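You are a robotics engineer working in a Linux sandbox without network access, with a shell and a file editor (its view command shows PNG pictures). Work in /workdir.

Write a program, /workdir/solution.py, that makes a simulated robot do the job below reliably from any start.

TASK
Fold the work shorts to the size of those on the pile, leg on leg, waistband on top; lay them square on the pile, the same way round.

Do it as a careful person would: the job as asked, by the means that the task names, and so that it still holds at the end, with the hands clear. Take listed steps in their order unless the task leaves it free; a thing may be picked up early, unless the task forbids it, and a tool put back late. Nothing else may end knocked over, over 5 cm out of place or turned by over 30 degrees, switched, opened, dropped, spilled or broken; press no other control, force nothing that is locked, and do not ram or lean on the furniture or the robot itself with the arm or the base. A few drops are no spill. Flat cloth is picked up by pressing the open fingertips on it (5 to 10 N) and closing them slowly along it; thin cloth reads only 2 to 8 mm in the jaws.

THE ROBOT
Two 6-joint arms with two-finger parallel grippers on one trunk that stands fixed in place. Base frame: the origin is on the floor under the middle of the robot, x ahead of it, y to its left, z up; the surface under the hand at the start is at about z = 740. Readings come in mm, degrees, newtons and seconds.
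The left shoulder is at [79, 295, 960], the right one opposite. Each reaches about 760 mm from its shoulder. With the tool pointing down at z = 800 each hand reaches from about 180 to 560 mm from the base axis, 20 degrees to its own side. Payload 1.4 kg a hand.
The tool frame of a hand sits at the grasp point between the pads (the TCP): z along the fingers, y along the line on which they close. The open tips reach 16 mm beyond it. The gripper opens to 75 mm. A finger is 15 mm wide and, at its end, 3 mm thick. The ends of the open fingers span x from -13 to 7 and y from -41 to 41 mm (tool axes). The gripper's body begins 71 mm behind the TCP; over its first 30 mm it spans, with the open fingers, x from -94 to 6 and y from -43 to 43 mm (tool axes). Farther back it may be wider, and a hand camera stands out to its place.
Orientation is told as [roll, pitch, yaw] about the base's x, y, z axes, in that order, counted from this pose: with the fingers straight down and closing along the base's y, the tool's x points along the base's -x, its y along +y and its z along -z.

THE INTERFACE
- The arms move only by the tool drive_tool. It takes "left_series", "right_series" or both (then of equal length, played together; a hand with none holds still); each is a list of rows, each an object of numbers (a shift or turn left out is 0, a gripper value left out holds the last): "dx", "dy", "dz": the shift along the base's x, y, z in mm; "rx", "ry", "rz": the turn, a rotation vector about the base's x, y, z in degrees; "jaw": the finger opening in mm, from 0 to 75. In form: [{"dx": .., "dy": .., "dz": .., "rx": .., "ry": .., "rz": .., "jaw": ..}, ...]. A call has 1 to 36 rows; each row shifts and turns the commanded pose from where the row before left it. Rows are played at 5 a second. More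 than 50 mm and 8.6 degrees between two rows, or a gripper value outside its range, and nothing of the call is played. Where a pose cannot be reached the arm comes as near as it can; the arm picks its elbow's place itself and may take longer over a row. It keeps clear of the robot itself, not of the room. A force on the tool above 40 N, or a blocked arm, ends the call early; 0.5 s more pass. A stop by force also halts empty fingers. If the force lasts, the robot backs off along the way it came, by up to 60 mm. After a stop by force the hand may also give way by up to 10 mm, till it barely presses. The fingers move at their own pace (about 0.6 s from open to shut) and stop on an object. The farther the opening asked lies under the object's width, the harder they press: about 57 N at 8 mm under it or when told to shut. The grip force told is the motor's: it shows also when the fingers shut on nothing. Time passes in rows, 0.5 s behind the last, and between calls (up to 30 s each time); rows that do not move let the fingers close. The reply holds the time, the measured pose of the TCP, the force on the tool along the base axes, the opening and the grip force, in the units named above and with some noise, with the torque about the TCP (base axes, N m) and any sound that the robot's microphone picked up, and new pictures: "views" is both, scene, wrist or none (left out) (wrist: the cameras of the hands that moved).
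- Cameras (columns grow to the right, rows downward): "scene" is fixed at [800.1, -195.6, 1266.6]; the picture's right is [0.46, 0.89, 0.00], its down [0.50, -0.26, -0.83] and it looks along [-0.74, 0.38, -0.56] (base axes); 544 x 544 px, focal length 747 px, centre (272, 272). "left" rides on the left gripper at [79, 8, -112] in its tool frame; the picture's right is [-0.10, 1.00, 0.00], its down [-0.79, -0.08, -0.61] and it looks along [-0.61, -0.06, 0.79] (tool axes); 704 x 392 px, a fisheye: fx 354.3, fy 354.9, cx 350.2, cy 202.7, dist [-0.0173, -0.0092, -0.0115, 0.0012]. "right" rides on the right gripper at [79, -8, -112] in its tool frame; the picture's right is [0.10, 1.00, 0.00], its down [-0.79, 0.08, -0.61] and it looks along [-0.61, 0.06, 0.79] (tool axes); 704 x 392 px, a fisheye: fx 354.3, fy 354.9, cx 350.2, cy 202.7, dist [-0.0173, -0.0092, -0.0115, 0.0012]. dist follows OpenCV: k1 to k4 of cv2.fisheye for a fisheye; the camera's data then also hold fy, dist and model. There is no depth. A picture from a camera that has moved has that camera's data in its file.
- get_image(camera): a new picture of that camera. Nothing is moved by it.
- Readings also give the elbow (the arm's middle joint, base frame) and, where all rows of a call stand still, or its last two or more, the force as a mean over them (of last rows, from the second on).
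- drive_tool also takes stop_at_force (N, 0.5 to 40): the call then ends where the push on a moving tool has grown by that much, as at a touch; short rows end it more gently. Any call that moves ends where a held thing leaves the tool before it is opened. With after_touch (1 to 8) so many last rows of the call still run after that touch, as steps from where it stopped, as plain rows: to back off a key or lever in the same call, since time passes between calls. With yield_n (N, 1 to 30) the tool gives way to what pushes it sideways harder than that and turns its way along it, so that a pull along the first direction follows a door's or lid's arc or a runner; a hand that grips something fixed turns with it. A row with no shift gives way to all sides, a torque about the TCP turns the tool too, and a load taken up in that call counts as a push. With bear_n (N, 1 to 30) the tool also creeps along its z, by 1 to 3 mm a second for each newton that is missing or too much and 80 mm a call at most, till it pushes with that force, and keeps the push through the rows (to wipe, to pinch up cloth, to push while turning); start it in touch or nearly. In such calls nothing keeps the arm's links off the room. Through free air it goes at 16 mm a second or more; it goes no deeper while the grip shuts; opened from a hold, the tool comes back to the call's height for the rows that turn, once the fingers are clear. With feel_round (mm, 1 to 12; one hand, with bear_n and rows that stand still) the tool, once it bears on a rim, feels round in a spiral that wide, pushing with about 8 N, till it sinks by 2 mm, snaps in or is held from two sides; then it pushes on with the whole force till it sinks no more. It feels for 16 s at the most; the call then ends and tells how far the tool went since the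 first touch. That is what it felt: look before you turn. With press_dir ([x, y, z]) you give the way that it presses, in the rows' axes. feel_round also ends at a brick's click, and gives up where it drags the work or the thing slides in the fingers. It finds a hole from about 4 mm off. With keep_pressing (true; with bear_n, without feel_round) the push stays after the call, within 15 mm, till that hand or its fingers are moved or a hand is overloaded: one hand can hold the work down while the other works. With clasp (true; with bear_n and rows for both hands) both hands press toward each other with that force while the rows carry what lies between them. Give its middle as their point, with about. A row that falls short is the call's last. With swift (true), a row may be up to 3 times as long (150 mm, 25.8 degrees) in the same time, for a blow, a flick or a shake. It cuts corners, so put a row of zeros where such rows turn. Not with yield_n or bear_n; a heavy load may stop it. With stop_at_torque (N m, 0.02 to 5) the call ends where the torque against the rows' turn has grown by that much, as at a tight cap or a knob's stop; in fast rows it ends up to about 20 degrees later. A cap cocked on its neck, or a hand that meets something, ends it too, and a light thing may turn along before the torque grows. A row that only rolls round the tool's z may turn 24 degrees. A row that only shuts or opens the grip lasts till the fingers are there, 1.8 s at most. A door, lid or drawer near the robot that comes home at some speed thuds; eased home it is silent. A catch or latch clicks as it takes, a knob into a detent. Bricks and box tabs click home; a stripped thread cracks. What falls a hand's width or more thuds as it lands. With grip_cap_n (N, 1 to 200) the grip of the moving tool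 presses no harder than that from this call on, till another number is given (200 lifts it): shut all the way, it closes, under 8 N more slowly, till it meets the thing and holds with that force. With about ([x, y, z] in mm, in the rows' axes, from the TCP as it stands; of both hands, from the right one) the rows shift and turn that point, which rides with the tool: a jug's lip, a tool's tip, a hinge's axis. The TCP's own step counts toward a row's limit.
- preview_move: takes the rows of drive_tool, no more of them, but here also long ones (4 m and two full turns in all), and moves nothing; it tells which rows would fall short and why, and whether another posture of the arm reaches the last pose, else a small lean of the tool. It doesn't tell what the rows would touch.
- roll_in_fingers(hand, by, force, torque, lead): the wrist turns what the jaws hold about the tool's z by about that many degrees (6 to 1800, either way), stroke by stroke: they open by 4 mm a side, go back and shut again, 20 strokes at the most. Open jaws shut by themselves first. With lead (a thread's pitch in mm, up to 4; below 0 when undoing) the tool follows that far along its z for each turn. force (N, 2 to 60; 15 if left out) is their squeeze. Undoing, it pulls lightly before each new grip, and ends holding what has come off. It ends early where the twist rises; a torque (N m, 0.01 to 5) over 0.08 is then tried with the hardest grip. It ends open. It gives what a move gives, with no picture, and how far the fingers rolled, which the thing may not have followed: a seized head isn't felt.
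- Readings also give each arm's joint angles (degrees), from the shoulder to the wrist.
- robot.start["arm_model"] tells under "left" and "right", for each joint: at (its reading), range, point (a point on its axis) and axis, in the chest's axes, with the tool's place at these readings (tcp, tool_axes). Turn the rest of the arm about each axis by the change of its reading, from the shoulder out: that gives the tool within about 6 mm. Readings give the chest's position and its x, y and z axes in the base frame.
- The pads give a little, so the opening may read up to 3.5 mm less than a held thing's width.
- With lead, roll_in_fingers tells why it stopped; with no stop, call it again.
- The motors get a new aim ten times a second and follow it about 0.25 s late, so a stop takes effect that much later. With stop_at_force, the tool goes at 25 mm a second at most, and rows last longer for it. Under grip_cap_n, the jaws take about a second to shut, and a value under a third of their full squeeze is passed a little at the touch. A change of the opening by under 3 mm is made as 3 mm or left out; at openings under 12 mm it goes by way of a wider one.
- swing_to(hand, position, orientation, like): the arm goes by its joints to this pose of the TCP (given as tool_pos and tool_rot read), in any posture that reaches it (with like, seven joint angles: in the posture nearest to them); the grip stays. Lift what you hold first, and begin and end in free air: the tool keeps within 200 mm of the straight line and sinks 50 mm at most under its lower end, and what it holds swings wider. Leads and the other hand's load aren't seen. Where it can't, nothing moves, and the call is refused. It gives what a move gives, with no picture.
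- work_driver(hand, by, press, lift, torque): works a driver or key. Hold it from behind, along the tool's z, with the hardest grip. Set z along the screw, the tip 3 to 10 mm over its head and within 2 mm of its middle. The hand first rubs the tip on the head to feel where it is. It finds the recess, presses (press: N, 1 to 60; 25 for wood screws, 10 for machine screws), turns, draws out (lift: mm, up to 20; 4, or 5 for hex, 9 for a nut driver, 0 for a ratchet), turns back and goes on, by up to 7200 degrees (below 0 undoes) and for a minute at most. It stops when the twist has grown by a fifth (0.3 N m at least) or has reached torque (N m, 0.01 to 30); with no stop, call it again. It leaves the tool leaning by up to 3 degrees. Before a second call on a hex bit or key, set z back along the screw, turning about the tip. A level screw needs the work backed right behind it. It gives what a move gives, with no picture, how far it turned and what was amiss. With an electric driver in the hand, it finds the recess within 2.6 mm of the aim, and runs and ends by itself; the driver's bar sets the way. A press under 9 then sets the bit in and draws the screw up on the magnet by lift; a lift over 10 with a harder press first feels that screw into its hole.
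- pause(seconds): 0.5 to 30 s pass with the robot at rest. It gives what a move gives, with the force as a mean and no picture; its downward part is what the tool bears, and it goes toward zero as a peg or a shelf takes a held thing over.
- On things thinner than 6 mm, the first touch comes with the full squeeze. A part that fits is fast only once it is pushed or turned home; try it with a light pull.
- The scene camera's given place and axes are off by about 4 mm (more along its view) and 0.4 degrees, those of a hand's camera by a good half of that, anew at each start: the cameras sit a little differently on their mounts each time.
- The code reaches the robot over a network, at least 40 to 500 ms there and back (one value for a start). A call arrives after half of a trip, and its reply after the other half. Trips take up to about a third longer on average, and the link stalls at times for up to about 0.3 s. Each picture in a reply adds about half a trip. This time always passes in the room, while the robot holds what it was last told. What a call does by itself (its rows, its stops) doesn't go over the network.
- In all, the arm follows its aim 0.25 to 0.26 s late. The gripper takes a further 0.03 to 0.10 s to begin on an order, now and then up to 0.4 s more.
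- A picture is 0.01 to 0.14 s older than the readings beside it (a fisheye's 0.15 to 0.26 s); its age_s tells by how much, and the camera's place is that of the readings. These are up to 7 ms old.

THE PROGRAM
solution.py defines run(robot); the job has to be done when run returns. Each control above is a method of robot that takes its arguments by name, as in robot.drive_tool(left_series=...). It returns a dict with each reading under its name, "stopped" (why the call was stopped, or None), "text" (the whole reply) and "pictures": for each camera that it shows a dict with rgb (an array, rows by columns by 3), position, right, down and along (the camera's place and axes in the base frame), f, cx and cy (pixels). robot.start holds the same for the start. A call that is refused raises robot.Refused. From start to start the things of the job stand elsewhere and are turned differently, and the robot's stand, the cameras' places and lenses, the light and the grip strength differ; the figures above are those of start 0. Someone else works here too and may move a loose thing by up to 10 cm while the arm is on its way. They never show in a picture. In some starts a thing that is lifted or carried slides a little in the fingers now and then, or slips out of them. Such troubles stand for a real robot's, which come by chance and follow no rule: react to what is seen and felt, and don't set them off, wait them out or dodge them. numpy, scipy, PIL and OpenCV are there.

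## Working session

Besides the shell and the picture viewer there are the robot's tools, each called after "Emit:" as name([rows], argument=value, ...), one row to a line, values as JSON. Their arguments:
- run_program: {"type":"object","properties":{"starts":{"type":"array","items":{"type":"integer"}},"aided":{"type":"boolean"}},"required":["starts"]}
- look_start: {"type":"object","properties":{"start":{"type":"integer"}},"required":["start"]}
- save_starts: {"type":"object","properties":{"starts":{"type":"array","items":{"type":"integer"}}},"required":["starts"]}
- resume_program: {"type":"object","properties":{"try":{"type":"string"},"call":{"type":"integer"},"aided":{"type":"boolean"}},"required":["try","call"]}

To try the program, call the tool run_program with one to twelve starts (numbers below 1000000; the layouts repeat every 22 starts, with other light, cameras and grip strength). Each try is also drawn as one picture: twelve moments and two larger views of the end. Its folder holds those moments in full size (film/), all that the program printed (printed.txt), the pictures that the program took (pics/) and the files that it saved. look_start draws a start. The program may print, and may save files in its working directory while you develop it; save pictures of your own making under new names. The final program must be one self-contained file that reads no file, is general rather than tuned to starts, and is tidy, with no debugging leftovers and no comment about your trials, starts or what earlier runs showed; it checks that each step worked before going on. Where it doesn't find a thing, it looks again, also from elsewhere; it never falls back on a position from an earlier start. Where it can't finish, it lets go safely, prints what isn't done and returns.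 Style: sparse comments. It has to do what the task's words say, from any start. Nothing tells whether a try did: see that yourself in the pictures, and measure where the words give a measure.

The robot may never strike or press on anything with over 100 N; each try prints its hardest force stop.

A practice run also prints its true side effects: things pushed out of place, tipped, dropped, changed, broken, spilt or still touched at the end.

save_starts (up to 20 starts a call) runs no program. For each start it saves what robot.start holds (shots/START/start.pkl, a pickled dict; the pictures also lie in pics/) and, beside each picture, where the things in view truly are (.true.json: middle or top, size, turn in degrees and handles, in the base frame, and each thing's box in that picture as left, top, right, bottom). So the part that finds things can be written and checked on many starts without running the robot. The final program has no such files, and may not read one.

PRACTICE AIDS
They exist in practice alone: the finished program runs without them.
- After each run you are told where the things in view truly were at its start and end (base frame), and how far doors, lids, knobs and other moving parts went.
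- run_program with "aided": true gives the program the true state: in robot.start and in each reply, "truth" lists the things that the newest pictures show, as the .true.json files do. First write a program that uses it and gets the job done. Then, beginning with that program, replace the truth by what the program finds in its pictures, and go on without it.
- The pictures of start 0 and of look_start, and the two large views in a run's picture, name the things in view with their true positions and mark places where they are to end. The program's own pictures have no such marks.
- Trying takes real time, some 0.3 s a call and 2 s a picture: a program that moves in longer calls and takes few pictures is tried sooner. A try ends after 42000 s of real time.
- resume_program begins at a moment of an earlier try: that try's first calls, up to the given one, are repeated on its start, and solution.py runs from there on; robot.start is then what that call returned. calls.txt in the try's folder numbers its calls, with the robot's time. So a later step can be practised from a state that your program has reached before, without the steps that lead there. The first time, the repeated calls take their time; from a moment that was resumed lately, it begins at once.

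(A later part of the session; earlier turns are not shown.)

View /workdir/tmp/m0.png

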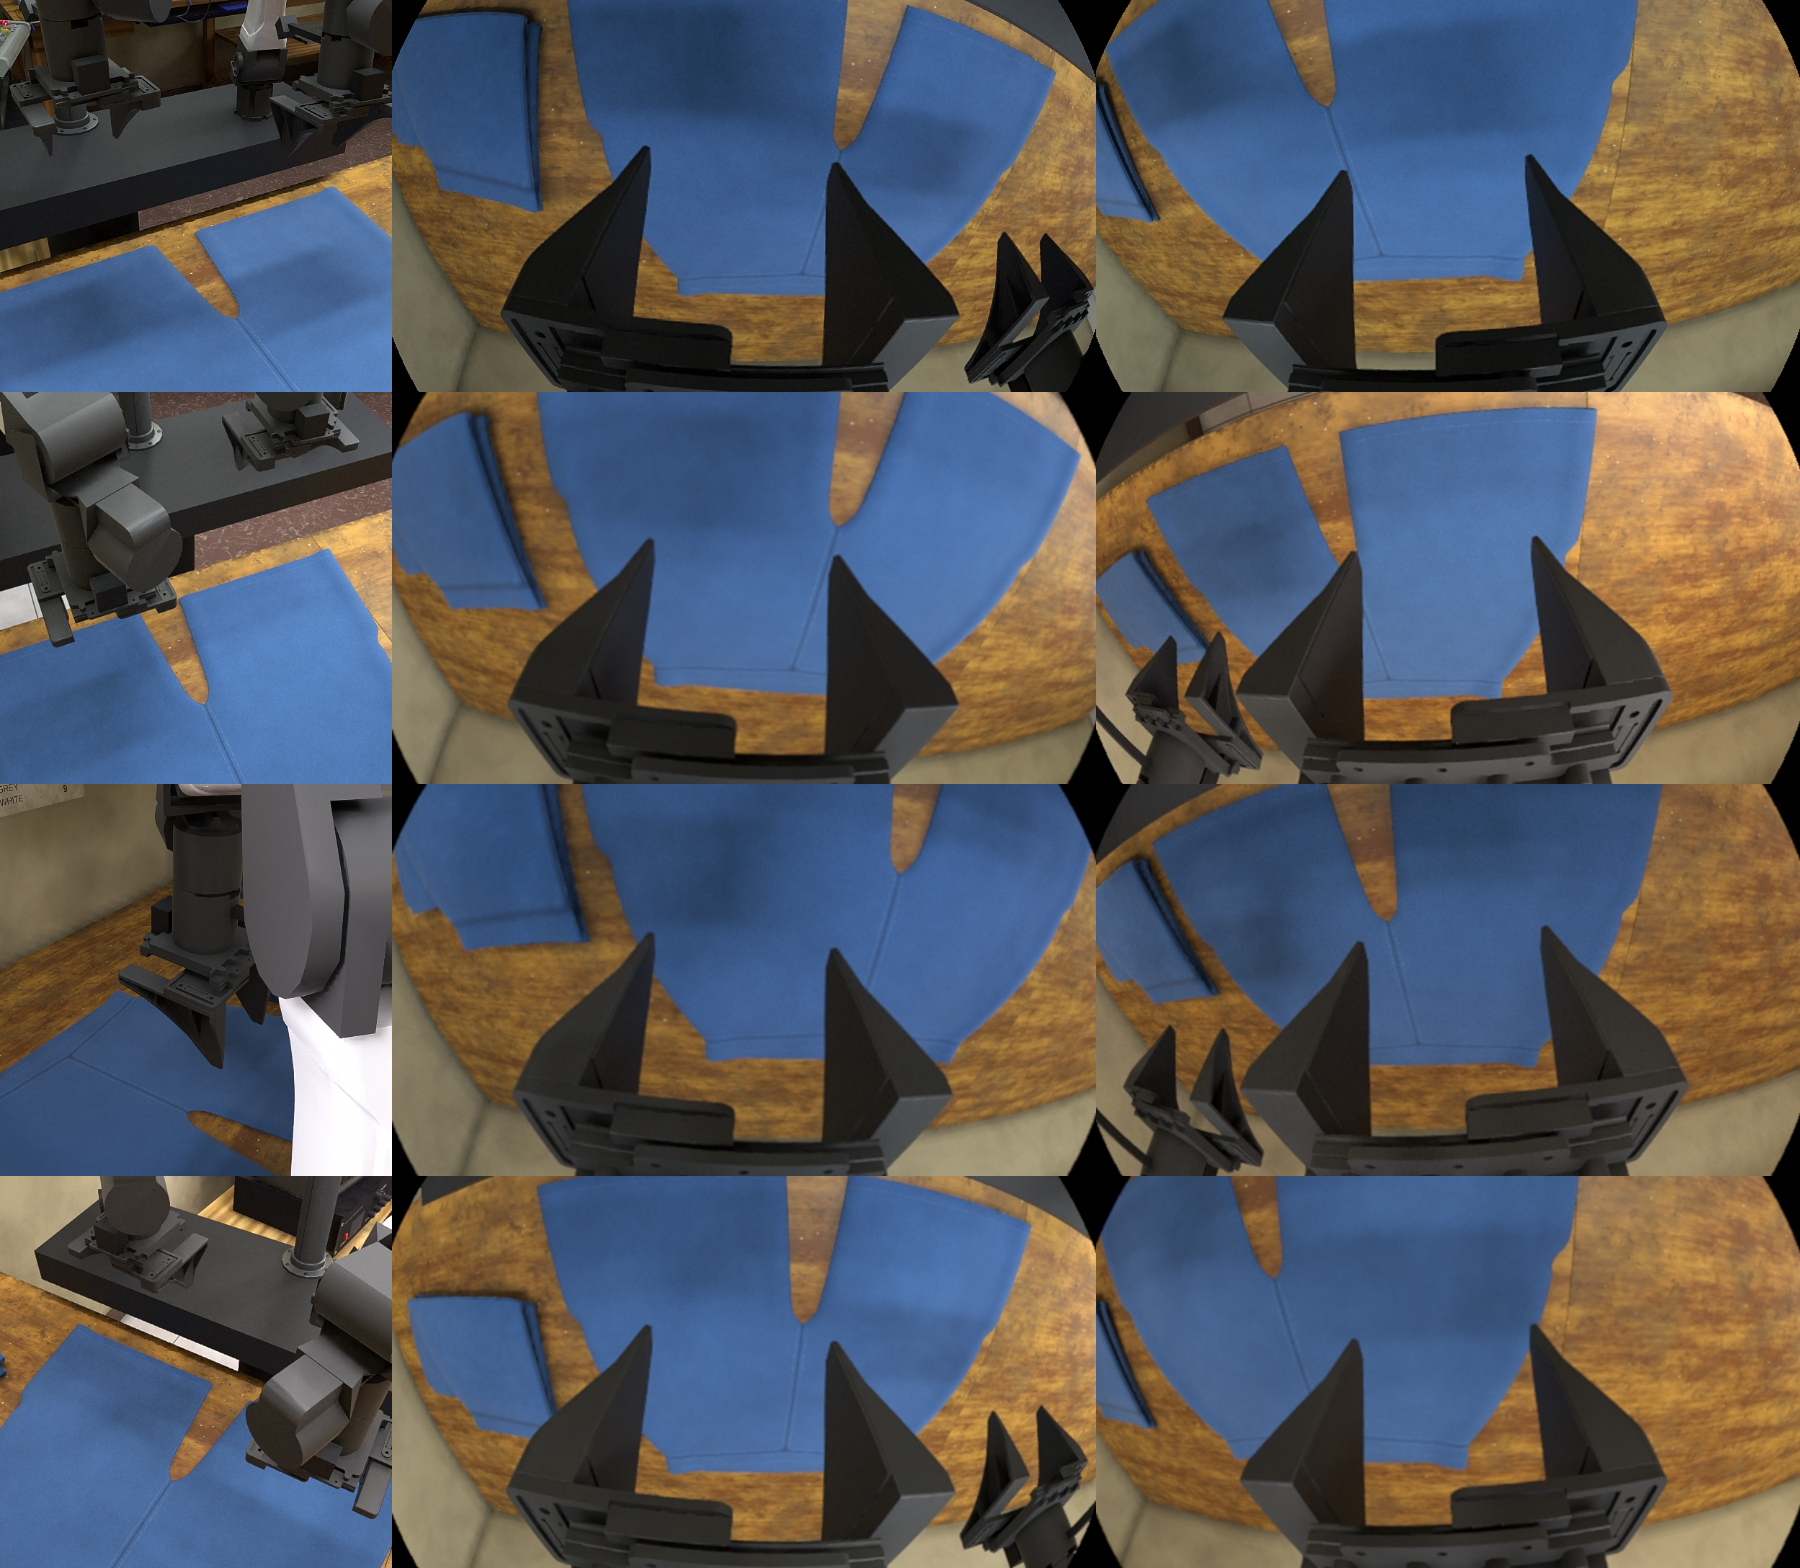

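View /workdir/tmp/m1.png

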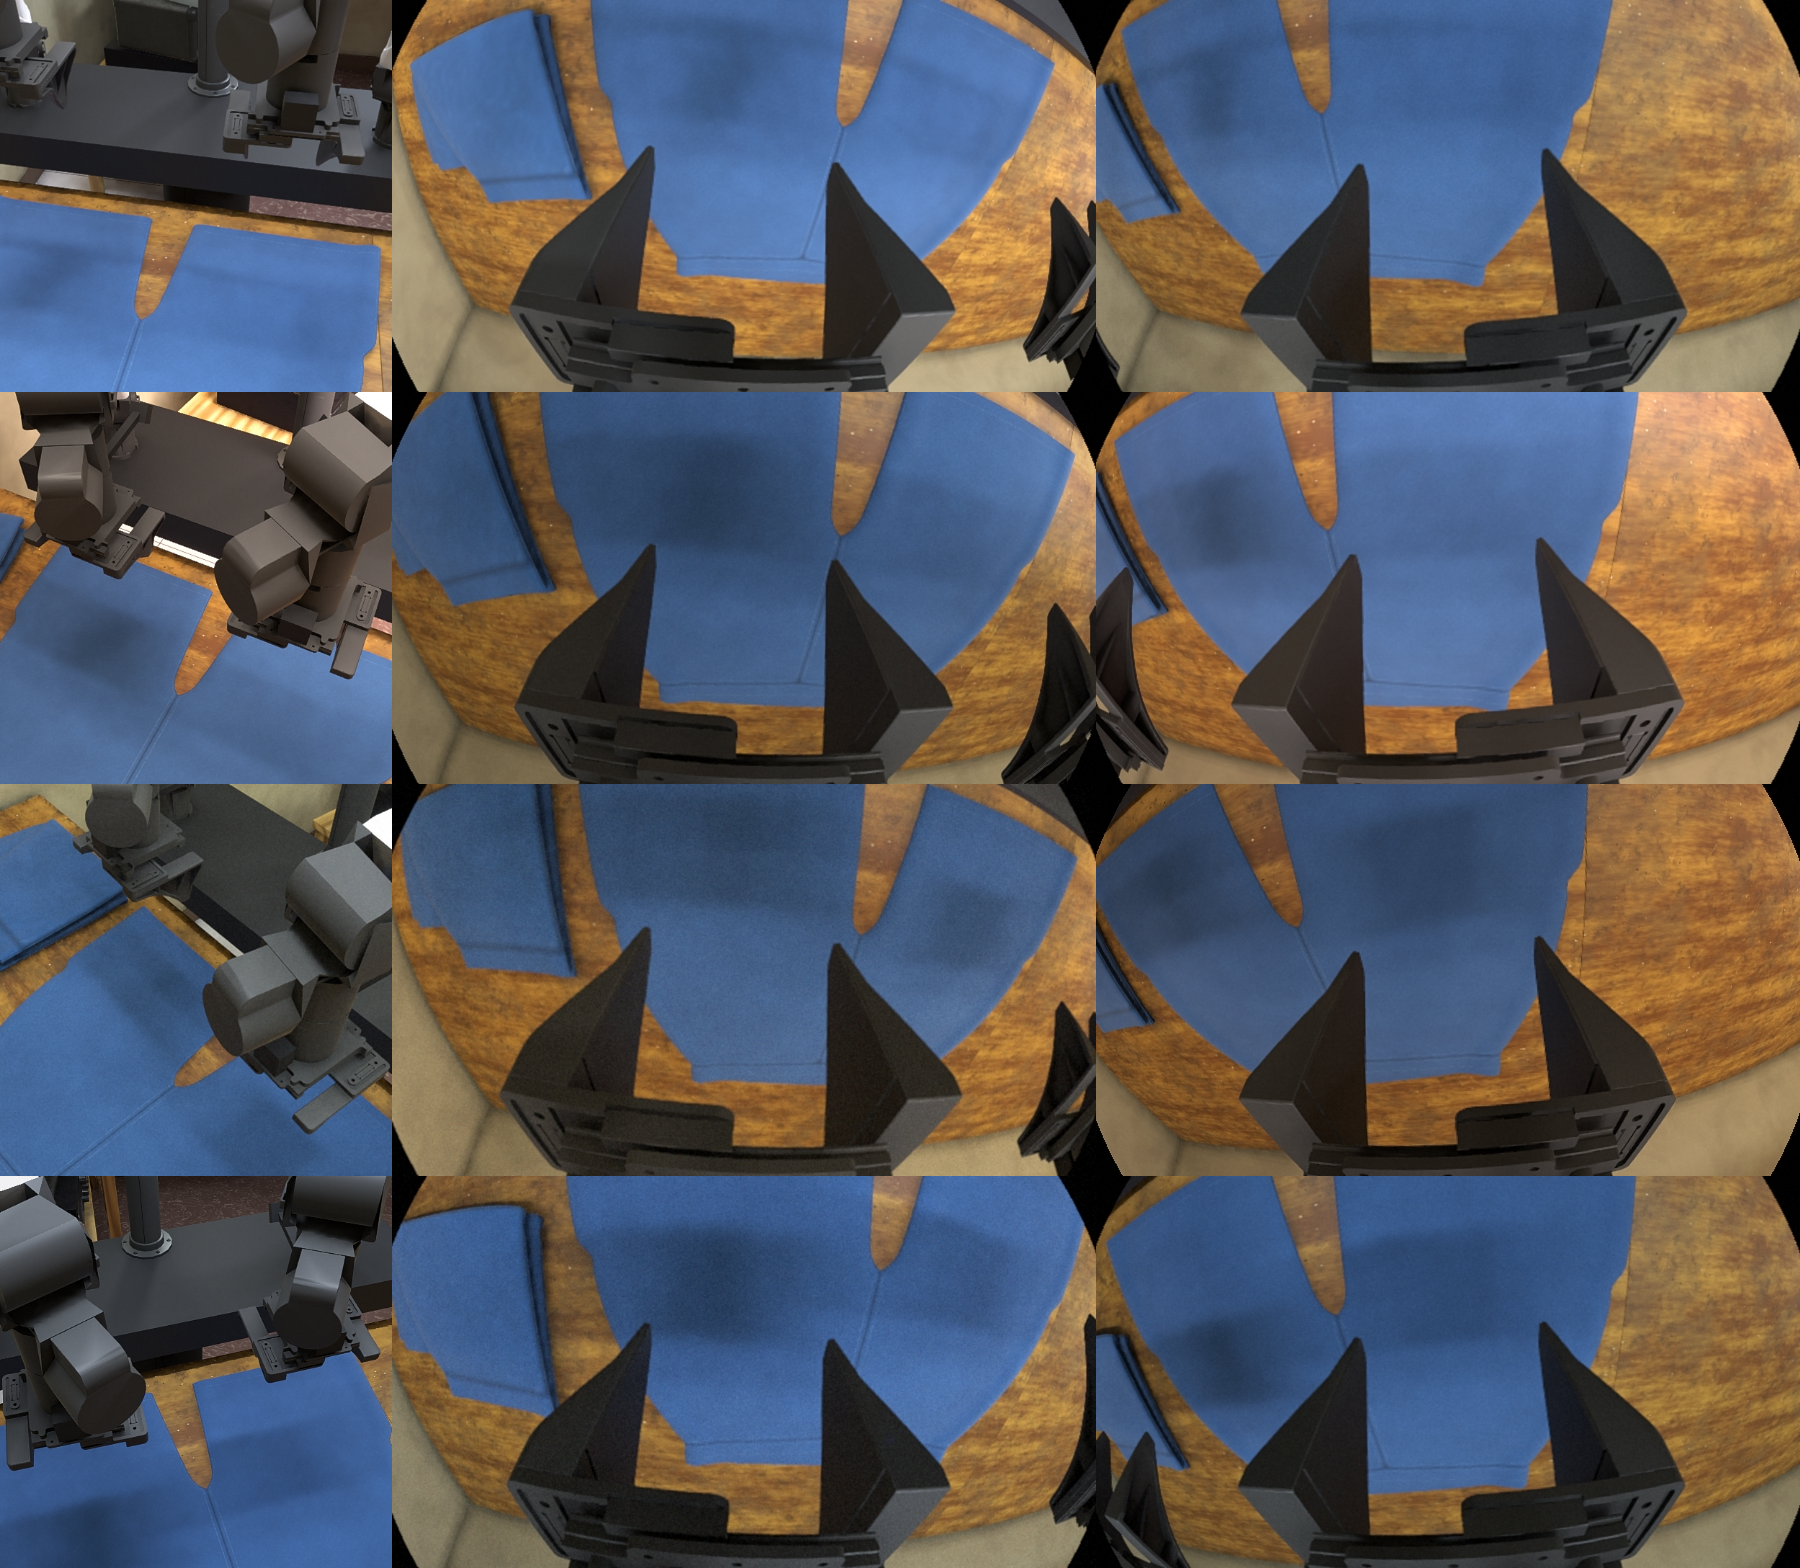

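View /workdir/tmp/m2.png

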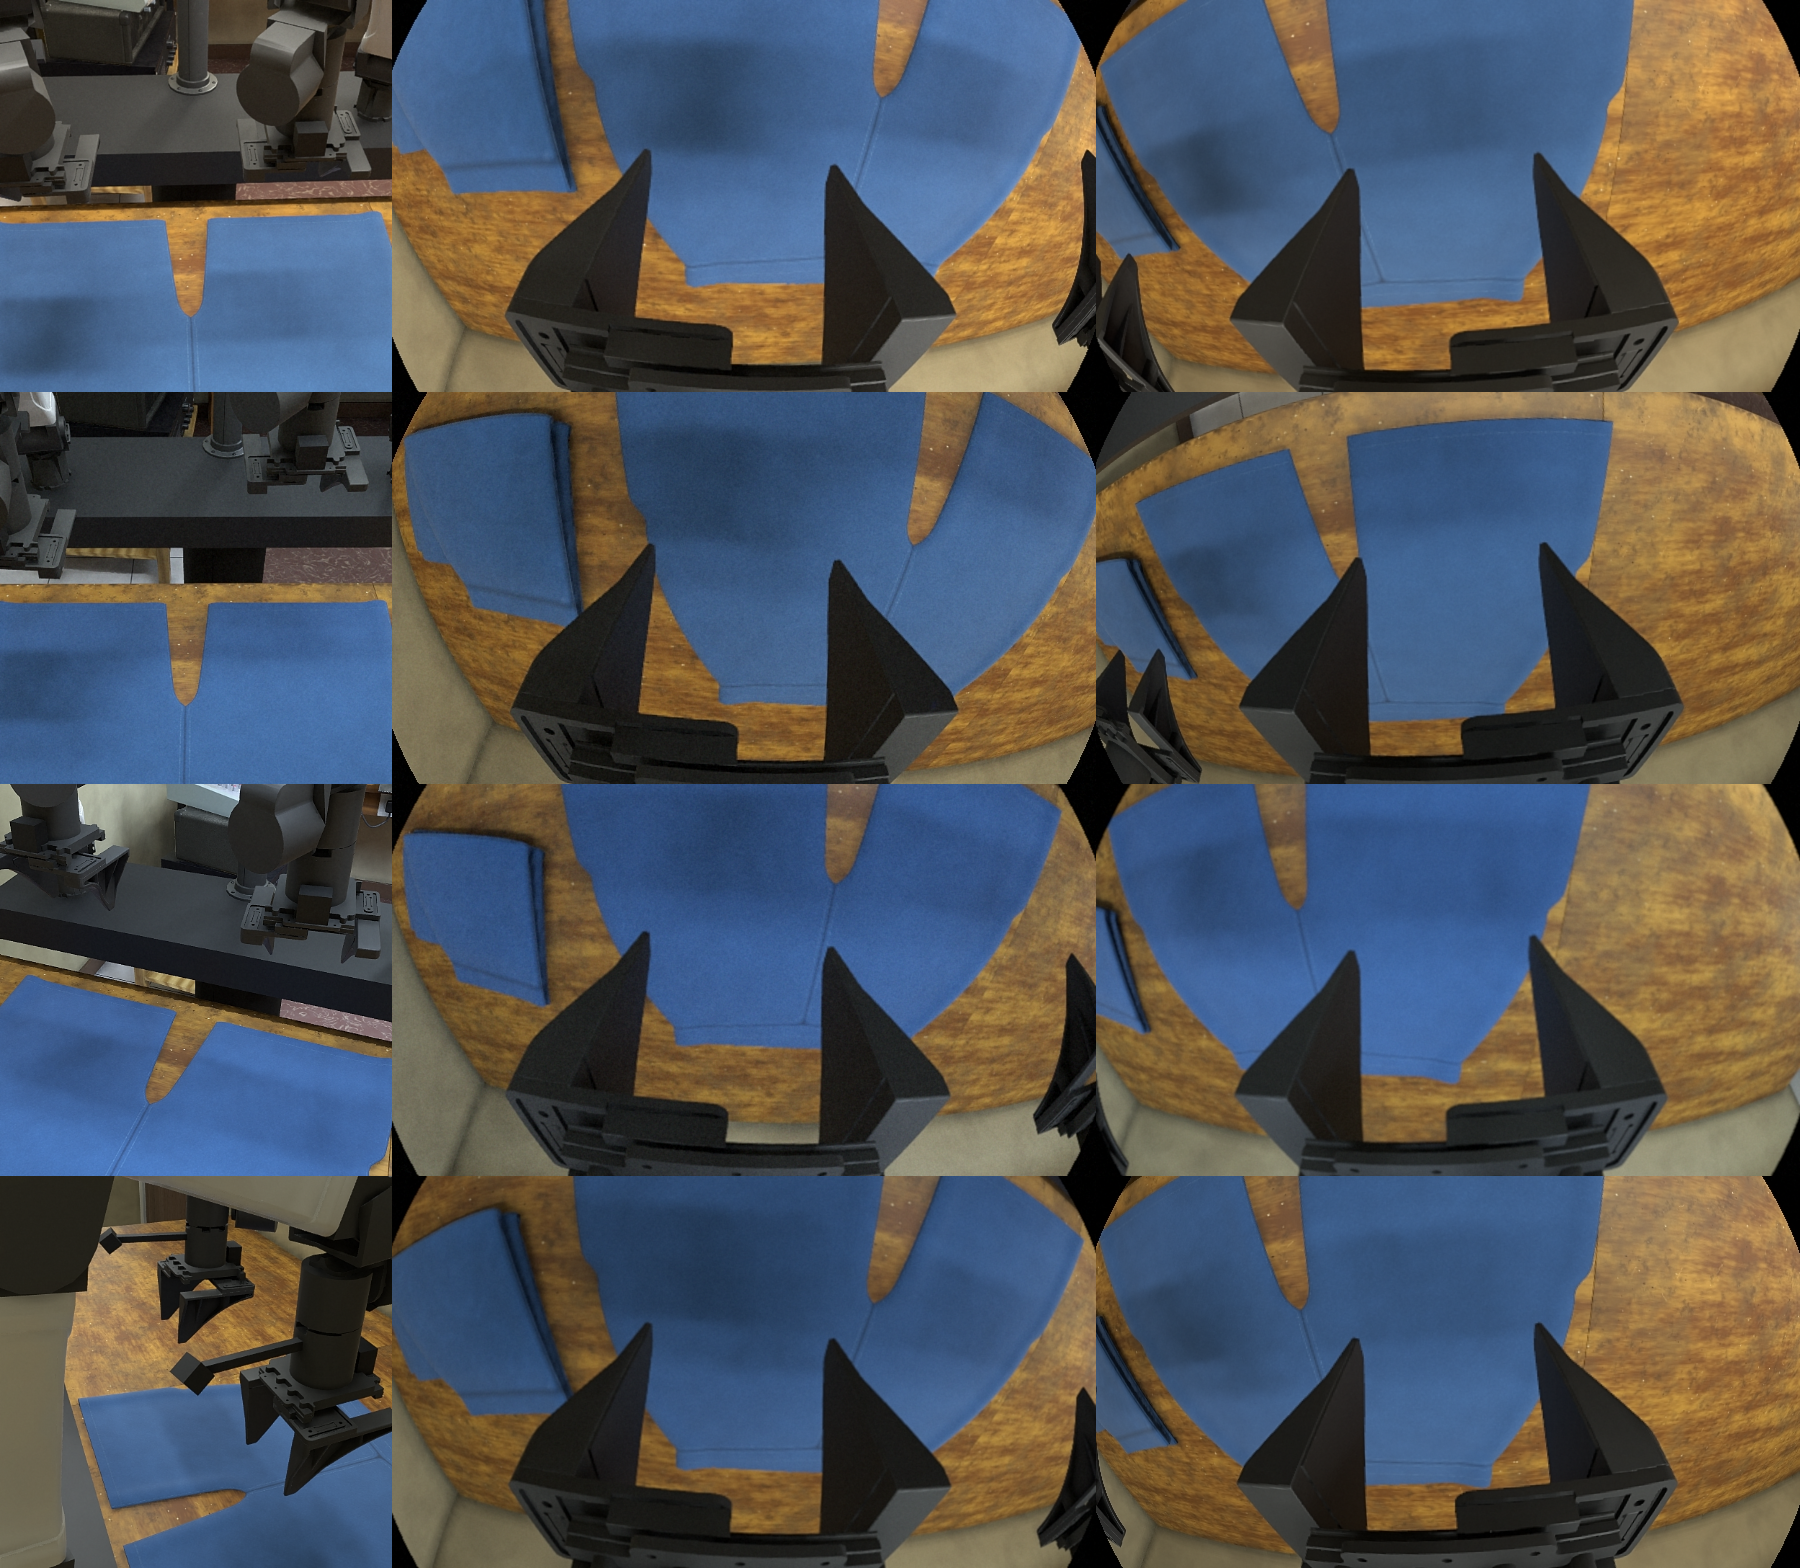

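```bash
cd /workdir; cat > geo.py <<'E'
import numpy as np, cv2
from scipy.spatial.transform import Rotation as Rot
def camR(c): 
    R=np.array([c['right'],c['down'],c['along']],float).T
    u,_,v=np.linalg.svd(R); return u@v
def project(c,P,R=None,p=None):
    R=camR(c) if R is None else R; p=np.array(c['position']) if p is None else p
    q=(np.asarray(P,float)-p)@R
    if 'dist' in c:
        r=np.hypot(q[...,0],q[...,1]); th=np.arctan2(r,q[...,2]); k=c['dist']; t2=th*th
        d=th*(1+t2*(k[0]+t2*(k[1]+t2*(k[2]+t2*k[3]))))/np.maximum(r,1e-9)
        d=np.where(th<1.25,d,1e3)
        return np.stack([c['cx']+c['f']*d*q[...,0],c['cy']+c['fy']*d*q[...,1]],-1)
    z=np.maximum(q[...,2],1e-3)
    return np.stack([c['cx']+c['f']*q[...,0]/z,c['cy']+c['f']*q[...,1]/z],-1)
def top(c,z=742,xr=(100,850),yr=(-850,500),s=1.5,R=None,p=None):
    xs=np.arange(xr[1],xr[0],-s); ys=np.arange(yr[1],yr[0],-s)
    X,Y=np.meshgrid(xs,ys,indexing='ij')
    uv=project(c,np.stack([X,Y,np.full_like(X,z)],-1),R,p).astype(np.float32)
    return cv2.remap(c['rgb'],uv[...,0],uv[...,1],cv2.INTER_LINEAR)
E
cat > t1.py <<'E'
import pickle,json,glob
from geo import *
rows=[]
for s in (4,9):
    d=pickle.load(open(f'shots/{s}/start.pkl','rb'))
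    ims=[]
    th=[]
    for f in glob.glob(f'shots/{s}/pics/*.true.json'): th+=json.load(open(f))['things']
    for k in ('scene','right','left'):
        im=top(d['pictures'][k],s=2.2).copy()
        for t in th:
            if 'corners' in t: P=np.array(t['corners'])[:,:2]
            else:
                a=np.radians(t['yaw']); R=np.array([[np.cos(a),-np.sin(a)],[np.sin(a),np.cos(a)]])
                P=np.array([[1,1],[1,-1],[-1,-1],[-1,1]])*np.array(t['size'][:2])/2@R.T+t['centre'][:2]
            cv2.polylines(im,[np.int32(np.stack([(500-P[:,1])/2.2,(850-P[:,0])/2.2],1))],True,(255,0,255),1)
        ims.append(im)
    rows.append(np.hstack(ims))
cv2.imwrite('tmp/a.png',np.vstack(rows)[:,:,::-1])
E
python3 t1.py
```

```text
(no output)
```

View /workdir/tmp/a.png

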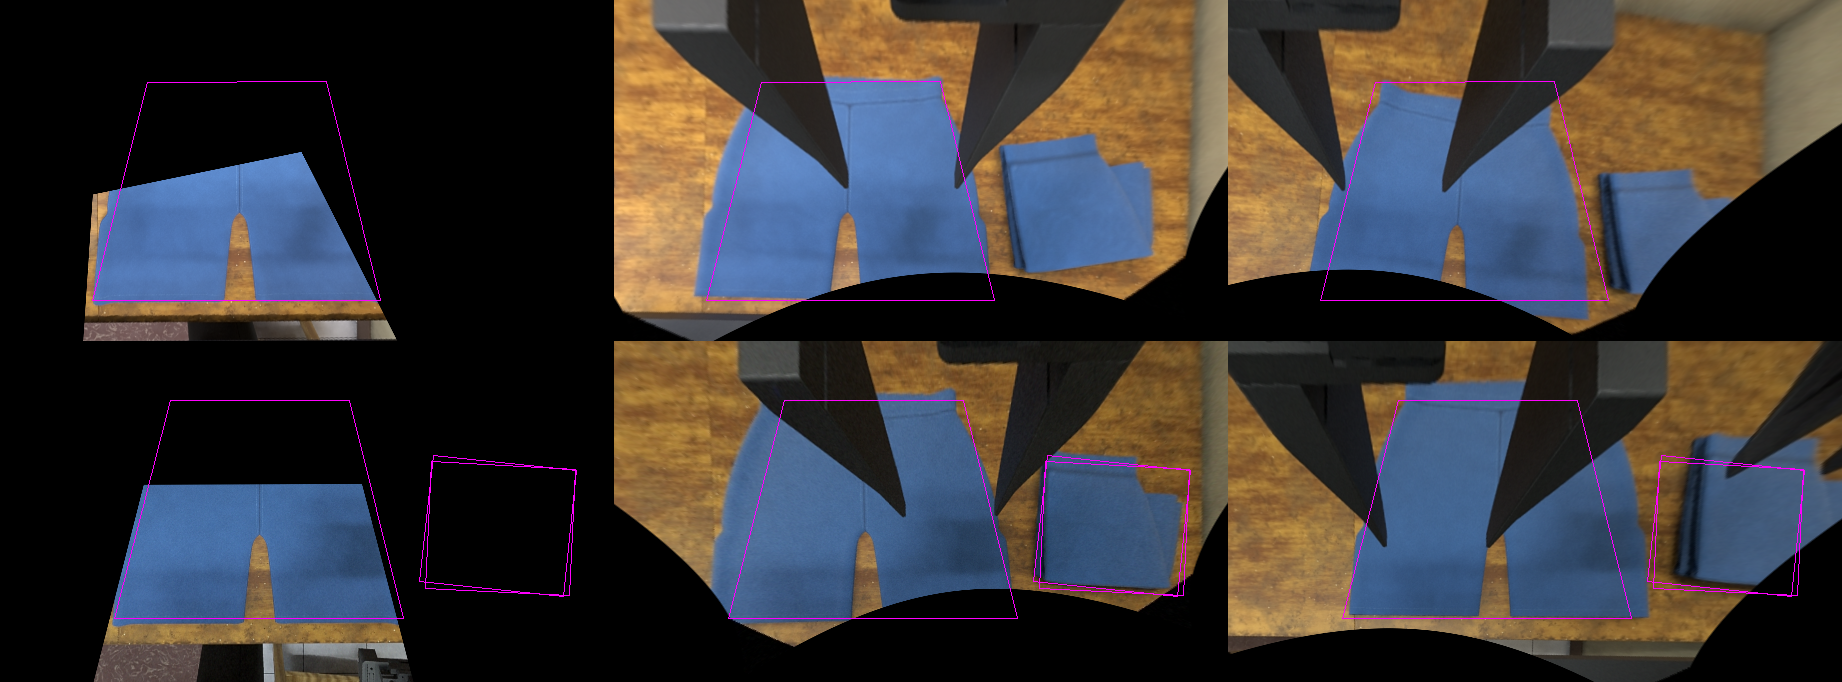

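```bash
cd /workdir; cat > kin.py <<'E'
import numpy as np
from scipy.spatial.transform import Rotation as Rot
DOWN=np.diag([-1.,1,-1])
def rv(v): return Rot.from_rotvec(np.radians(v)).as_matrix()
class Arm:
    J=[0,1,3,4,5,6]
    def __init__(s,m,chest=(0,0,960.)):
        s.at=np.array(m['at'])[s.J]; s.rng=np.array(m['range'])[s.J]
        s.pt=np.array(m['point'])[s.J]+chest; s.ax=np.array(m['axis'])[s.J]
        s.ax/=np.linalg.norm(s.ax,axis=1)[:,None]
        s.tcp=np.array(m['tcp'])+chest; s.R=np.array(m['tool_axes']).T
    def fk(s,q):
        R=np.eye(3); t=np.zeros(3); pts=[];axs=[]
        for i in range(6):
            pts.append(R@s.pt[i]+t); axs.append(R@s.ax[i])
            r=rv(s.ax[i]*(q[i]-s.at[i])); t=t+R@(s.pt[i]-r@s.pt[i]); R=R@r
        return R@s.tcp+t,R@s.R,np.array(pts),np.array(axs)
    def ik(s,p,Rt,q=None,n=60):
        q=np.array(s.at if q is None else q,float)
        for _ in range(n):
            x,R,pts,axs=s.fk(q)
            e=np.r_[p-x,200*Rot.from_matrix(Rt@R.T).as_rotvec()]
            if np.linalg.norm(e)<.1: break
            J=np.vstack([np.cross(axs,x-pts).T,200*axs.T])
            d=np.degrees(J.T@np.linalg.solve(J@J.T+100*np.eye(6),e))
            q=np.clip(q+d*min(1,15/np.abs(d).max()),s.rng[:,0],s.rng[:,1])
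        return q,np.linalg.norm(e)
E
cat > t2.py <<'E'
import pickle
from kin import *
d=pickle.load(open('shots/0/start.pkl','rb'))
L=Arm(d['arm_model']['left']);Rr=Arm(d['arm_model']['right'])
np.set_printoptions(precision=1,suppress=True)
print(L.fk([0,0,90,90,90,0]))
print(Rr.fk([0,0,90,90,90,0]))
for z in (760,900,1050):
  for tilt in (-30,-15,0,15,30,45,60,75):
    out=[]
    for yaw in (0,90):
        ok=[];q=None
        for r in range(60,800,10):
            R=rv([0,-tilt,0])@rv([0,0,yaw])@DOWN
            q,e=L.ik(np.array([60+r,300,z]),R,None)
            if e<1: ok.append(r)
        out.append((min(ok),max(ok)) if ok else None)
    print(z,tilt,out)
E
python3 t2.py
```

```text
(array([ 281. ,  300. , 1043.7]), array([[-1., -0., -0.],
       [-0.,  1.,  0.],
       [ 0.,  0., -1.]]), array([[  60. ,  300. ,  919.1],
       [  80. ,  300. ,  960. ],
       [  80. ,  300. , 1224. ],
       [ 325. ,  300. , 1284. ],
       [ 364.5,  300. , 1210. ],
       [ 325. ,  300. , 1174.7]]), array([[ 0.,  0., -1.],
       [-0.,  1.,  0.],
       [-0.,  1., -0.],
       [-0.,  1., -0.],
       [ 1.,  0., -0.],
       [ 0., -0.,  1.]]))
(array([ 281.1, -300. , 1043.7]), array([[-1., -0.,  0.],
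       [-0.,  1.,  0.],
       [ 0., -0., -1.]]), array([[  60. , -300. ,  919.1],
       [  80. , -300. ,  960. ],
       [  80. , -300. , 1224. ],
       [ 325. , -300. , 1283.9],
       [ 364.5, -300. , 1210. ],
       [ 325. , -300. , 1174.6]]), array([[ 0.,  0.,  1.],
       [-0.,  1.,  0.],
       [-0.,  1., -0.],
       [-0.,  1.,  0.],
       [-1., -0., -0.],
       [ 0.,  0., -1.]]))
760 -30 [(60, 350), (60, 380)]
760 -15 [(60, 420), (60, 460)]
760 0 [(60, 490), (90, 530)]
760 15 [(120, 550), (160, 590)]
760 30 [(190, 610), (220, 650)]
760 45 [(250, 670), (60, 700)]
760 60 [(320, 720), (80, 730)]
760 75 [(460, 740), (90, 740)]
900 -30 [(60, 260), (60, 270)]
900 -15 [(60, 360), (60, 390)]
900 0 [(60, 450), (60, 490)]
900 15 [(60, 520), (60, 560)]
900 30 [(60, 590), (70, 630)]
900 45 [(110, 650), (60, 690)]
900 60 [(180, 710), (80, 740)]
900 75 [(320, 750), (90, 760)]
1050 -30 [None, None]
1050 -15 [None, None]
1050 0 [None, None]
1050 15 [(120, 410), (150, 460)]
1050 30 [(80, 500), (120, 560)]
1050 45 [(60, 580), (140, 630)]
1050 60 [(60, 660), (150, 690)]
1050 75 [(150, 720), (170, 740)]
```

Emit:
save_starts(starts=[12,13,14,15,16,17,18,19,20,21])

```text
shots/12: start.pkl, pics/000_scene.true.json, pics/000_right.true.json, pics/000_left.true.json
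shots/13: start.pkl, pics/000_scene.true.json, pics/000_right.true.json, pics/000_left.true.json
shots/14: start.pkl, pics/000_scene.true.json, pics/000_right.true.json, pics/000_left.true.json
shots/15: start.pkl, pics/000_scene.true.json, pics/000_right.true.json, pics/000_left.true.json
shots/16: start.pkl, pics/000_scene.true.json, pics/000_right.true.json, pics/000_left.true.json
shots/17: start.pkl, pics/000_scene.true.json, pics/000_right.true.json, pics/000_left.true.json
shots/18: start.pkl, pics/000_scene.true.json, pics/000_right.true.json, pics/000_left.true.json
shots/19: start.pkl, pics/000_scene.true.json, pics/000_right.true.json, pics/000_left.true.json
shots/20: start.pkl, pics/000_scene.true.json, pics/000_right.true.json, pics/000_left.true.json
shots/21: start.pkl, pics/000_scene.true.json, pics/000_right.true.json, pics/000_left.true.json
```

```bash
cd /workdir; cat > t3.py <<'E'
import pickle,json,glob
from geo import *
ims=[]
for s in range(22):
    d=pickle.load(open(f'shots/{s}/start.pkl','rb'))
    th=[]
    for f in glob.glob(f'shots/{s}/pics/*.true.json'): th+=json.load(open(f))['things']
    a=[t for t in th if t['name']=='work shorts'][0]
    b=[t for t in th if t['name']!='work shorts']
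    print(s,a['centre'],a['corners'][0],[(t['name'][:6],t['centre'],t['size'],t['yaw']) for t in b[:1]],len(b),d['pictures']['scene']['position'])
    ims.append(top(d['pictures']['right'],s=4.5,yr=(-900,450)))
ims+= [ims[0]*0]*2
cv2.imwrite('tmp/a.png',np.vstack([np.hstack(ims[i*6:i*6+6]) for i in range(4)])[:,:,::-1])
E
python3 t3.py
```

```text
0 [428.0, 80.0, 743.0] [190.0, 397.0, 747.0] [('folded', [331.0, -448.0, 764.0], [317.0, 278.0, 16.0], -99.0)] 6 [ 800.1 -195.6 1266.6]
1 [478.0, -70.0, 743.0] [240.0, 247.0, 747.0] [] 0 [ 746.7 -209.3 1428.4]
2 [428.0, -20.0, 743.0] [190.0, 297.0, 747.0] [('folded', [338.0, -514.0, 764.0], [317.0, 278.0, 16.0], -86.0)] 6 [  58.1  448.8 1285.6]
3 [428.0, -20.0, 743.0] [190.0, 297.0, 747.0] [] 0 [ 699.2  201.3 1430.8]
4 [428.0, -20.0, 743.0] [190.0, 297.0, 747.0] [] 0 [ 794.4  134.1 1341.2]
5 [428.0, -20.0, 743.0] [190.0, 297.0, 747.0] [('folded', [372.0, -531.0, 764.0], [317.0, 278.0, 16.0], -76.0)] 6 [ 679.9  161.4 1438.1]
6 [428.0, 80.0, 743.0] [190.0, 397.0, 747.0] [('folded', [320.0, -429.0, 764.0], [317.0, 278.0, 16.0], -90.0)] 6 [ 593.8  367.3 1447.8]
7 [428.0, -20.0, 743.0] [190.0, 297.0, 747.0] [('folded', [433.0, -532.0, 764.0], [317.0, 278.0, 16.0], -96.0)] 6 [ 731.9 -134.4 1414.5]
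8 [428.0, -20.0, 743.0] [190.0, 297.0, 747.0] [('folded', [372.0, -511.0, 764.0], [317.0, 278.0, 16.0], -86.0)] 6 [ 817.8  -35.7 1338.5]
9 [478.0, -70.0, 743.0] [240.0, 247.0, 747.0] [('folded', [437.0, -601.0, 764.0], [317.0, 278.0, 16.0], -93.0)] 6 [ 832.5  -54.2 1377.8]
10 [428.0, -20.0, 743.0] [190.0, 297.0, 747.0] [] 0 [ 814.4  195.8 1302.3]
11 [428.0, -70.0, 743.0] [190.0, 247.0, 747.0] [('folded', [457.0, -582.0, 764.0], [317.0, 278.0, 16.0], -79.0)] 6 [ 112.6 -581.  1292.1]
12 [428.0, 80.0, 743.0] [190.0, 397.0, 747.0] [('folded', [361.0, -455.0, 764.0], [317.0, 278.0, 16.0], -94.0)] 6 [-223.9  771.  1419.9]
13 [428.0, -20.0, 743.0] [190.0, 297.0, 747.0] [('folded', [429.0, -529.0, 764.0], [317.0, 278.0, 16.0], -85.0)] 6 [ 823.5  146.5 1314.8]
14 [428.0, -20.0, 743.0] [190.0, 297.0, 747.0] [] 0 [ 341.9  503.6 1316.7]
15 [428.0, -20.0, 743.0] [190.0, 297.0, 747.0] [('folded', [315.0, -536.0, 764.0], [317.0, 278.0, 16.0], -96.0)] 3 [ 542.4  475.6 1319. ]
16 [428.0, -20.0, 743.0] [190.0, 297.0, 747.0] [('folded', [318.0, -520.0, 764.0], [317.0, 278.0, 16.0], -86.0)] 6 [ 803.7 -199.8 1321.4]
17 [478.0, 30.0, 743.0] [240.0, 347.0, 747.0] [] 0 [ 656.   290.5 1451.3]
18 [428.0, -70.0, 743.0] [190.0, 247.0, 747.0] [('folded', [374.0, -576.0, 764.0], [317.0, 278.0, 16.0], -91.0)] 6 [ 790.   -70.9 1370.3]
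19 [428.0, -20.0, 743.0] [190.0, 297.0, 747.0] [('folded', [350.0, -551.0, 764.0], [317.0, 278.0, 16.0], -106.0)] 6 [ 679.3 -227.8 1430.9]
20 [428.0, -20.0, 743.0] [190.0, 297.0, 747.0] [] 0 [ 818.4  -44.  1337.7]
21 [428.0, -20.0, 743.0] [190.0, 297.0, 747.0] [('folded', [396.0, -558.0, 764.0], [317.0, 278.0, 16.0], -82.0)] 6 [ 710.6 -244.4 1397.5]
```

View /workdir/tmp/a.png

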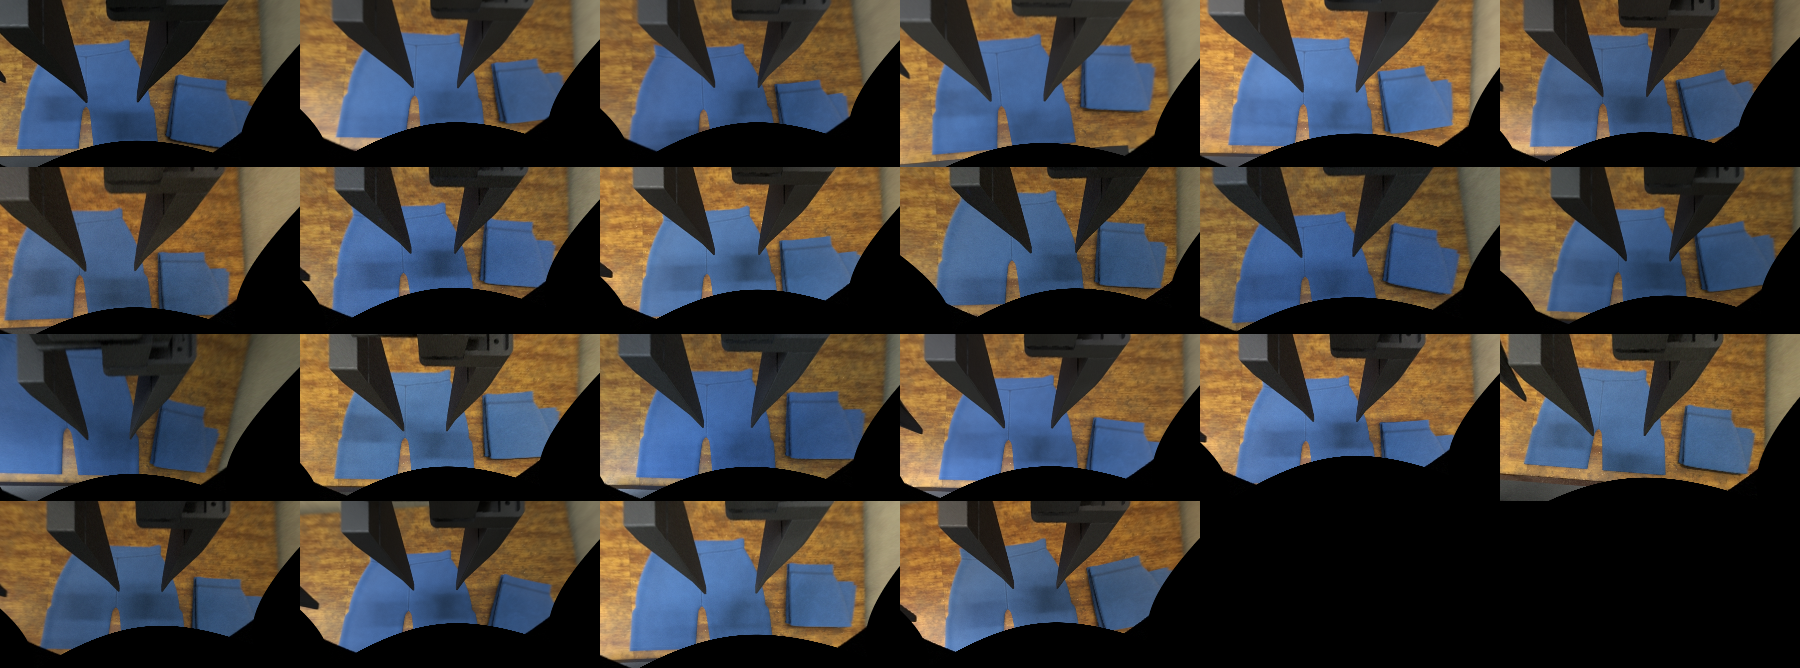

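```bash
cd /workdir; cat > devlib.py <<'E'
import time, pickle, os
np.set_printoptions(precision=1,suppress=True,linewidth=200)
H=('left','right')
def pose(r,h):
    return np.array(r[h+'_tool_pos'],float), Rot.from_euler('xyz',r[h+'_tool_rot'],degrees=True).as_matrix()@DOWN
class Bot:
    def __init__(s,robot):
        s.robot=robot; s.r=robot.start; s.n=0; s.log=[]
        s.cmd={h:pose(s.r,h) for h in H}
    def show(s,tag,hs=H):
        r=s.r
        print(tag,'t',r['t'],r['stopped'],*[f"\n    {h[0]} {r[h+'_tool_pos']} {r[h+'_tool_rot']} F{r[h+'_contact_force']} w{r[h+'_width']} g{r[h+'_finger_force']} cmd{s.cmd[h][0]}" for h in hs],flush=True)
    def drive(s,rows,tag='',**kw):
        t=time.time()
        s.r=s.robot.drive_tool(**{h+'_series':v for h,v in rows.items()},**kw)
        s.show(f'{tag} ({time.time()-t:.0f}s)',list(rows))
        if s.r.get('pictures'): s.keep(s.r,tag)
        return s.r
    def keep(s,r,tag=''):
        pickle.dump(dict(r,tag=tag),open(f'rep{s.n:03d}.pkl','wb')); s.n+=1
        for t in r.get('truth') or []:
            if isinstance(t,dict) and t.get('name')=='work shorts': print('   truth',t)
    def go(s,goal,step=25,turn=6,jaw=None,tag='go',hold=0,**kw):
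        d={h:(np.array(p,float)-s.cmd[h][0],np.degrees(Rot.from_matrix(R@s.cmd[h][1].T).as_rotvec())) for h,(p,R) in goal.items()}
        n=int(max(1,*[np.ceil(max(np.linalg.norm(a)/step,np.linalg.norm(b)/turn)) for a,b in d.values()]))
        n=min(n,36-hold)
        rows={}
        for h,(a,b) in d.items():
            row=dict(zip(('dx','dy','dz','rx','ry','rz'),map(float,np.r_[a,b]/n)))
            if jaw is not None: row['jaw']=jaw
            rows[h]=[row]*n+[{'dx':0}]*hold
            s.cmd[h]=(np.array(goal[h][0],float),goal[h][1])
        return s.drive(rows,tag,**kw)
E
cat > exp.py <<'E'
def run(robot):
    print(os.getcwd(),os.path.exists('/workdir/kin.py'),[a for a in dir(robot) if a[0]!='_'])
    print(robot.start.get('truth'))
    b=Bot(robot)
    b.go({'right':([300,-440,980],DOWN),'left':([250,350,850],DOWN)},views='both',hold=2)
    print(b.r['text']); print(b.r.keys())
    b.drive({h:[{'dx':0}]*3 for h in H},'still')
    b.drive({h:[{'dx':0.1}]*3 for h in H},'still')
    b.go({'right':([220,-440,900],rv([0,15,0])@DOWN),'left':([250,350,790],DOWN)},views='wrist',hold=2)
    b.go({'right':([300,-50,850],rv([20,0,0])@rv([0,0,90])@DOWN)},hold=2)
    b.go({'left':([250,350,745],DOWN)},step=4,stop_at_force=6,tag='touch')
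    print(b.r['text'])
    b.drive({'left':[{'dx':0}]*5},'bear',bear_n=7)
    print(b.r['text'])
    b.drive({'left':[{'jaw':j} for j in np.linspace(70,0,12)]+[{'dx':0}]*2},'pinch',bear_n=7,views='both')
    print(b.r['text'])
    r=robot.get_image(camera='right'); print(r.keys()); b.keep(r)
    b.cmd['left']=pose(b.r,'left')
    b.go({'left':([250,330,850],DOWN)},step=15,views='both',hold=2)
    b.keep(robot.get_image(camera='right'))
    b.go({'left':([250,250,950],DOWN)},step=15,views='both',hold=2)
    b.keep(robot.get_image(camera='right'))
E
cat kin.py devlib.py exp.py > solution.py
```

```text
(no output)
```

Emit:
run_program(starts=[0], aided=true)

```text
start 0: the program ran to its end; ended at 23 s after 13 calls; force stops 0; side effects: none; picture: runs/003_start0/film.png
truly, at the start (base frame, mm): work shorts middle [428.0, 80.0, 743.0], its own corners (two of the hem, then the upper outer ends) [[190.0, 397.0, 747.0], [190.0, -237.0, 746.0], [670.0, -118.0, 747.0], [669.0, 275.0, 751.0]], the middle of its top edge [670.0, 80.0, 742.0], 100% lying open; folded work shorts middle [331.0, -448.0, 764.0], turned -99.0 degrees; folded work shorts middle [338.0, -442.0, 748.0], turned -102.0 degrees
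truly, at the end (base frame, mm): work shorts middle [428.0, 80.0, 742.0], its own corners (two of the hem, then the upper outer ends) [[191.0, 398.0, 743.0], [190.0, -238.0, 745.0], [670.0, -119.0, 745.0], [669.0, 275.0, 750.0]], the middle of its top edge [670.0, 80.0, 742.0], 100% lying open; folded work shorts middle [338.0, -442.0, 748.0], turned -102.0 degrees; folded work shorts middle [331.0, -448.0, 764.0], turned -99.0 degrees
nd 0.0 degrees)
right_tool_pos: [296.6, -59.6, 851.3]
right_tool_rot: [0.6, -18.7, 88.4]
right_contact_force: [-2.7, -3.2, -0.2]
right_ft_torque: [-0.1, 0.02, -0.02]
right_width: 75.1
right_finger_force: 0.0
right_joint angles: [43.9, 15.5, 0.0, 116.5, 34.8, 76.5, -43.1]
right_elbow: [124.9, -237.0, 1214.1]
left joints allow a turn about the tool's z of: [100.0, -100.0]
chest position: [0.1, 0.2, 960.0]
chest axes: [[1.0, 0.0, 0.0], [0.0, 1.0, 0.0], [0.0, 0.0, 1.0]]
dict_keys(['stopped', 'text', 'taken', 'truth', 'pictures'])
   truth {'name': 'work shorts', 'centre': [428.0, 80.0, 742.0], 'corners': [[191.0, 397.0, 745.0], [190.0, -237.0, 745.0], [670.0, -119.0, 746.0], [669.0, 275.0, 750.0]], 'top_z': 757.0, 'own_corners': [[191.0, 397.0, 745.0], [190.0, -237.0, 745.0], [670.0, -119.0, 746.0], [669.0, 275.0, 750.0]], 'lies_open': 1.0, 'neck': [670.0, 80.0, 742.0]}
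go (5s) t 19.9 None 
    l [242.2, 331.9, 839.3] [-0.1, 1.2, -0.4] F[-0.2, 0.8, -2.4] w68.9 g0.0 cmd[250. 330. 850.]
   truth {'name': 'work shorts', 'centre': [428.0, 80.0, 742.0], 'corners': [[191.0, 398.0, 743.0], [190.0, -238.0, 745.0], [670.0, -119.0, 745.0], [669.0, 275.0, 750.0]], 'top_z': 757.0, 'own_corners': [[191.0, 398.0, 743.0], [190.0, -238.0, 745.0], [670.0, -119.0, 745.0], [669.0, 275.0, 750.0]], 'lies_open': 1.0, 'neck': [670.0, 80.0, 742.0]}
   truth {'name': 'work shorts', 'centre': [428.0, 80.0, 742.0], 'corners': [[191.0, 398.0, 743.0], [190.0, -238.0, 745.0], [670.0, -119.0, 745.0], [669.0, 275.0, 750.0]], 'top_z': 757.0, 'own_corners': [[191.0, 398.0, 743.0], [190.0, -238.0, 745.0], [670.0, -119.0, 745.0], [669.0, 275.0, 750.0]], 'lies_open': 1.0, 'neck': [670.0, 80.0, 742.0]}
go (2s) t 22.8 None 
    l [244.9, 252.3, 938.8] [0.0, 1.3, -0.5] F[-0.4, 1.0, -2.8] w68.9 g0.1 cmd[250. 250. 950.]
   truth {'name': 'work shorts', 'centre': [428.0, 80.0, 742.0], 'corners': [[191.0, 398.0, 743.0], [190.0, -238.0, 745.0], [670.0, -119.0, 745.0], [669.0, 275.0, 750.0]], 'top_z': 757.0, 'own_corners': [[191.0, 398.0, 743.0], [190.0, -238.0, 745.0], [670.0, -119.0, 745.0], [669.0, 275.0, 750.0]], 'lies_open': 1.0, 'neck': [670.0, 80.0, 742.0]}
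   truth {'name': 'work shorts', 'centre': [428.0, 80.0, 742.0], 'corners': [[191.0, 398.0, 743.0], [190.0, -238.0, 745.0], [670.0, -119.0, 745.0], [669.0, 275.0, 750.0]], 'top_z': 757.0, 'own_corners': [[191.0, 398.0, 743.0], [190.0, -238.0, 745.0], [670.0, -119.0, 745.0], [669.0, 275.0, 750.0]], 'lies_open': 1.0, 'neck': [670.0, 80.0, 742.0]}
```

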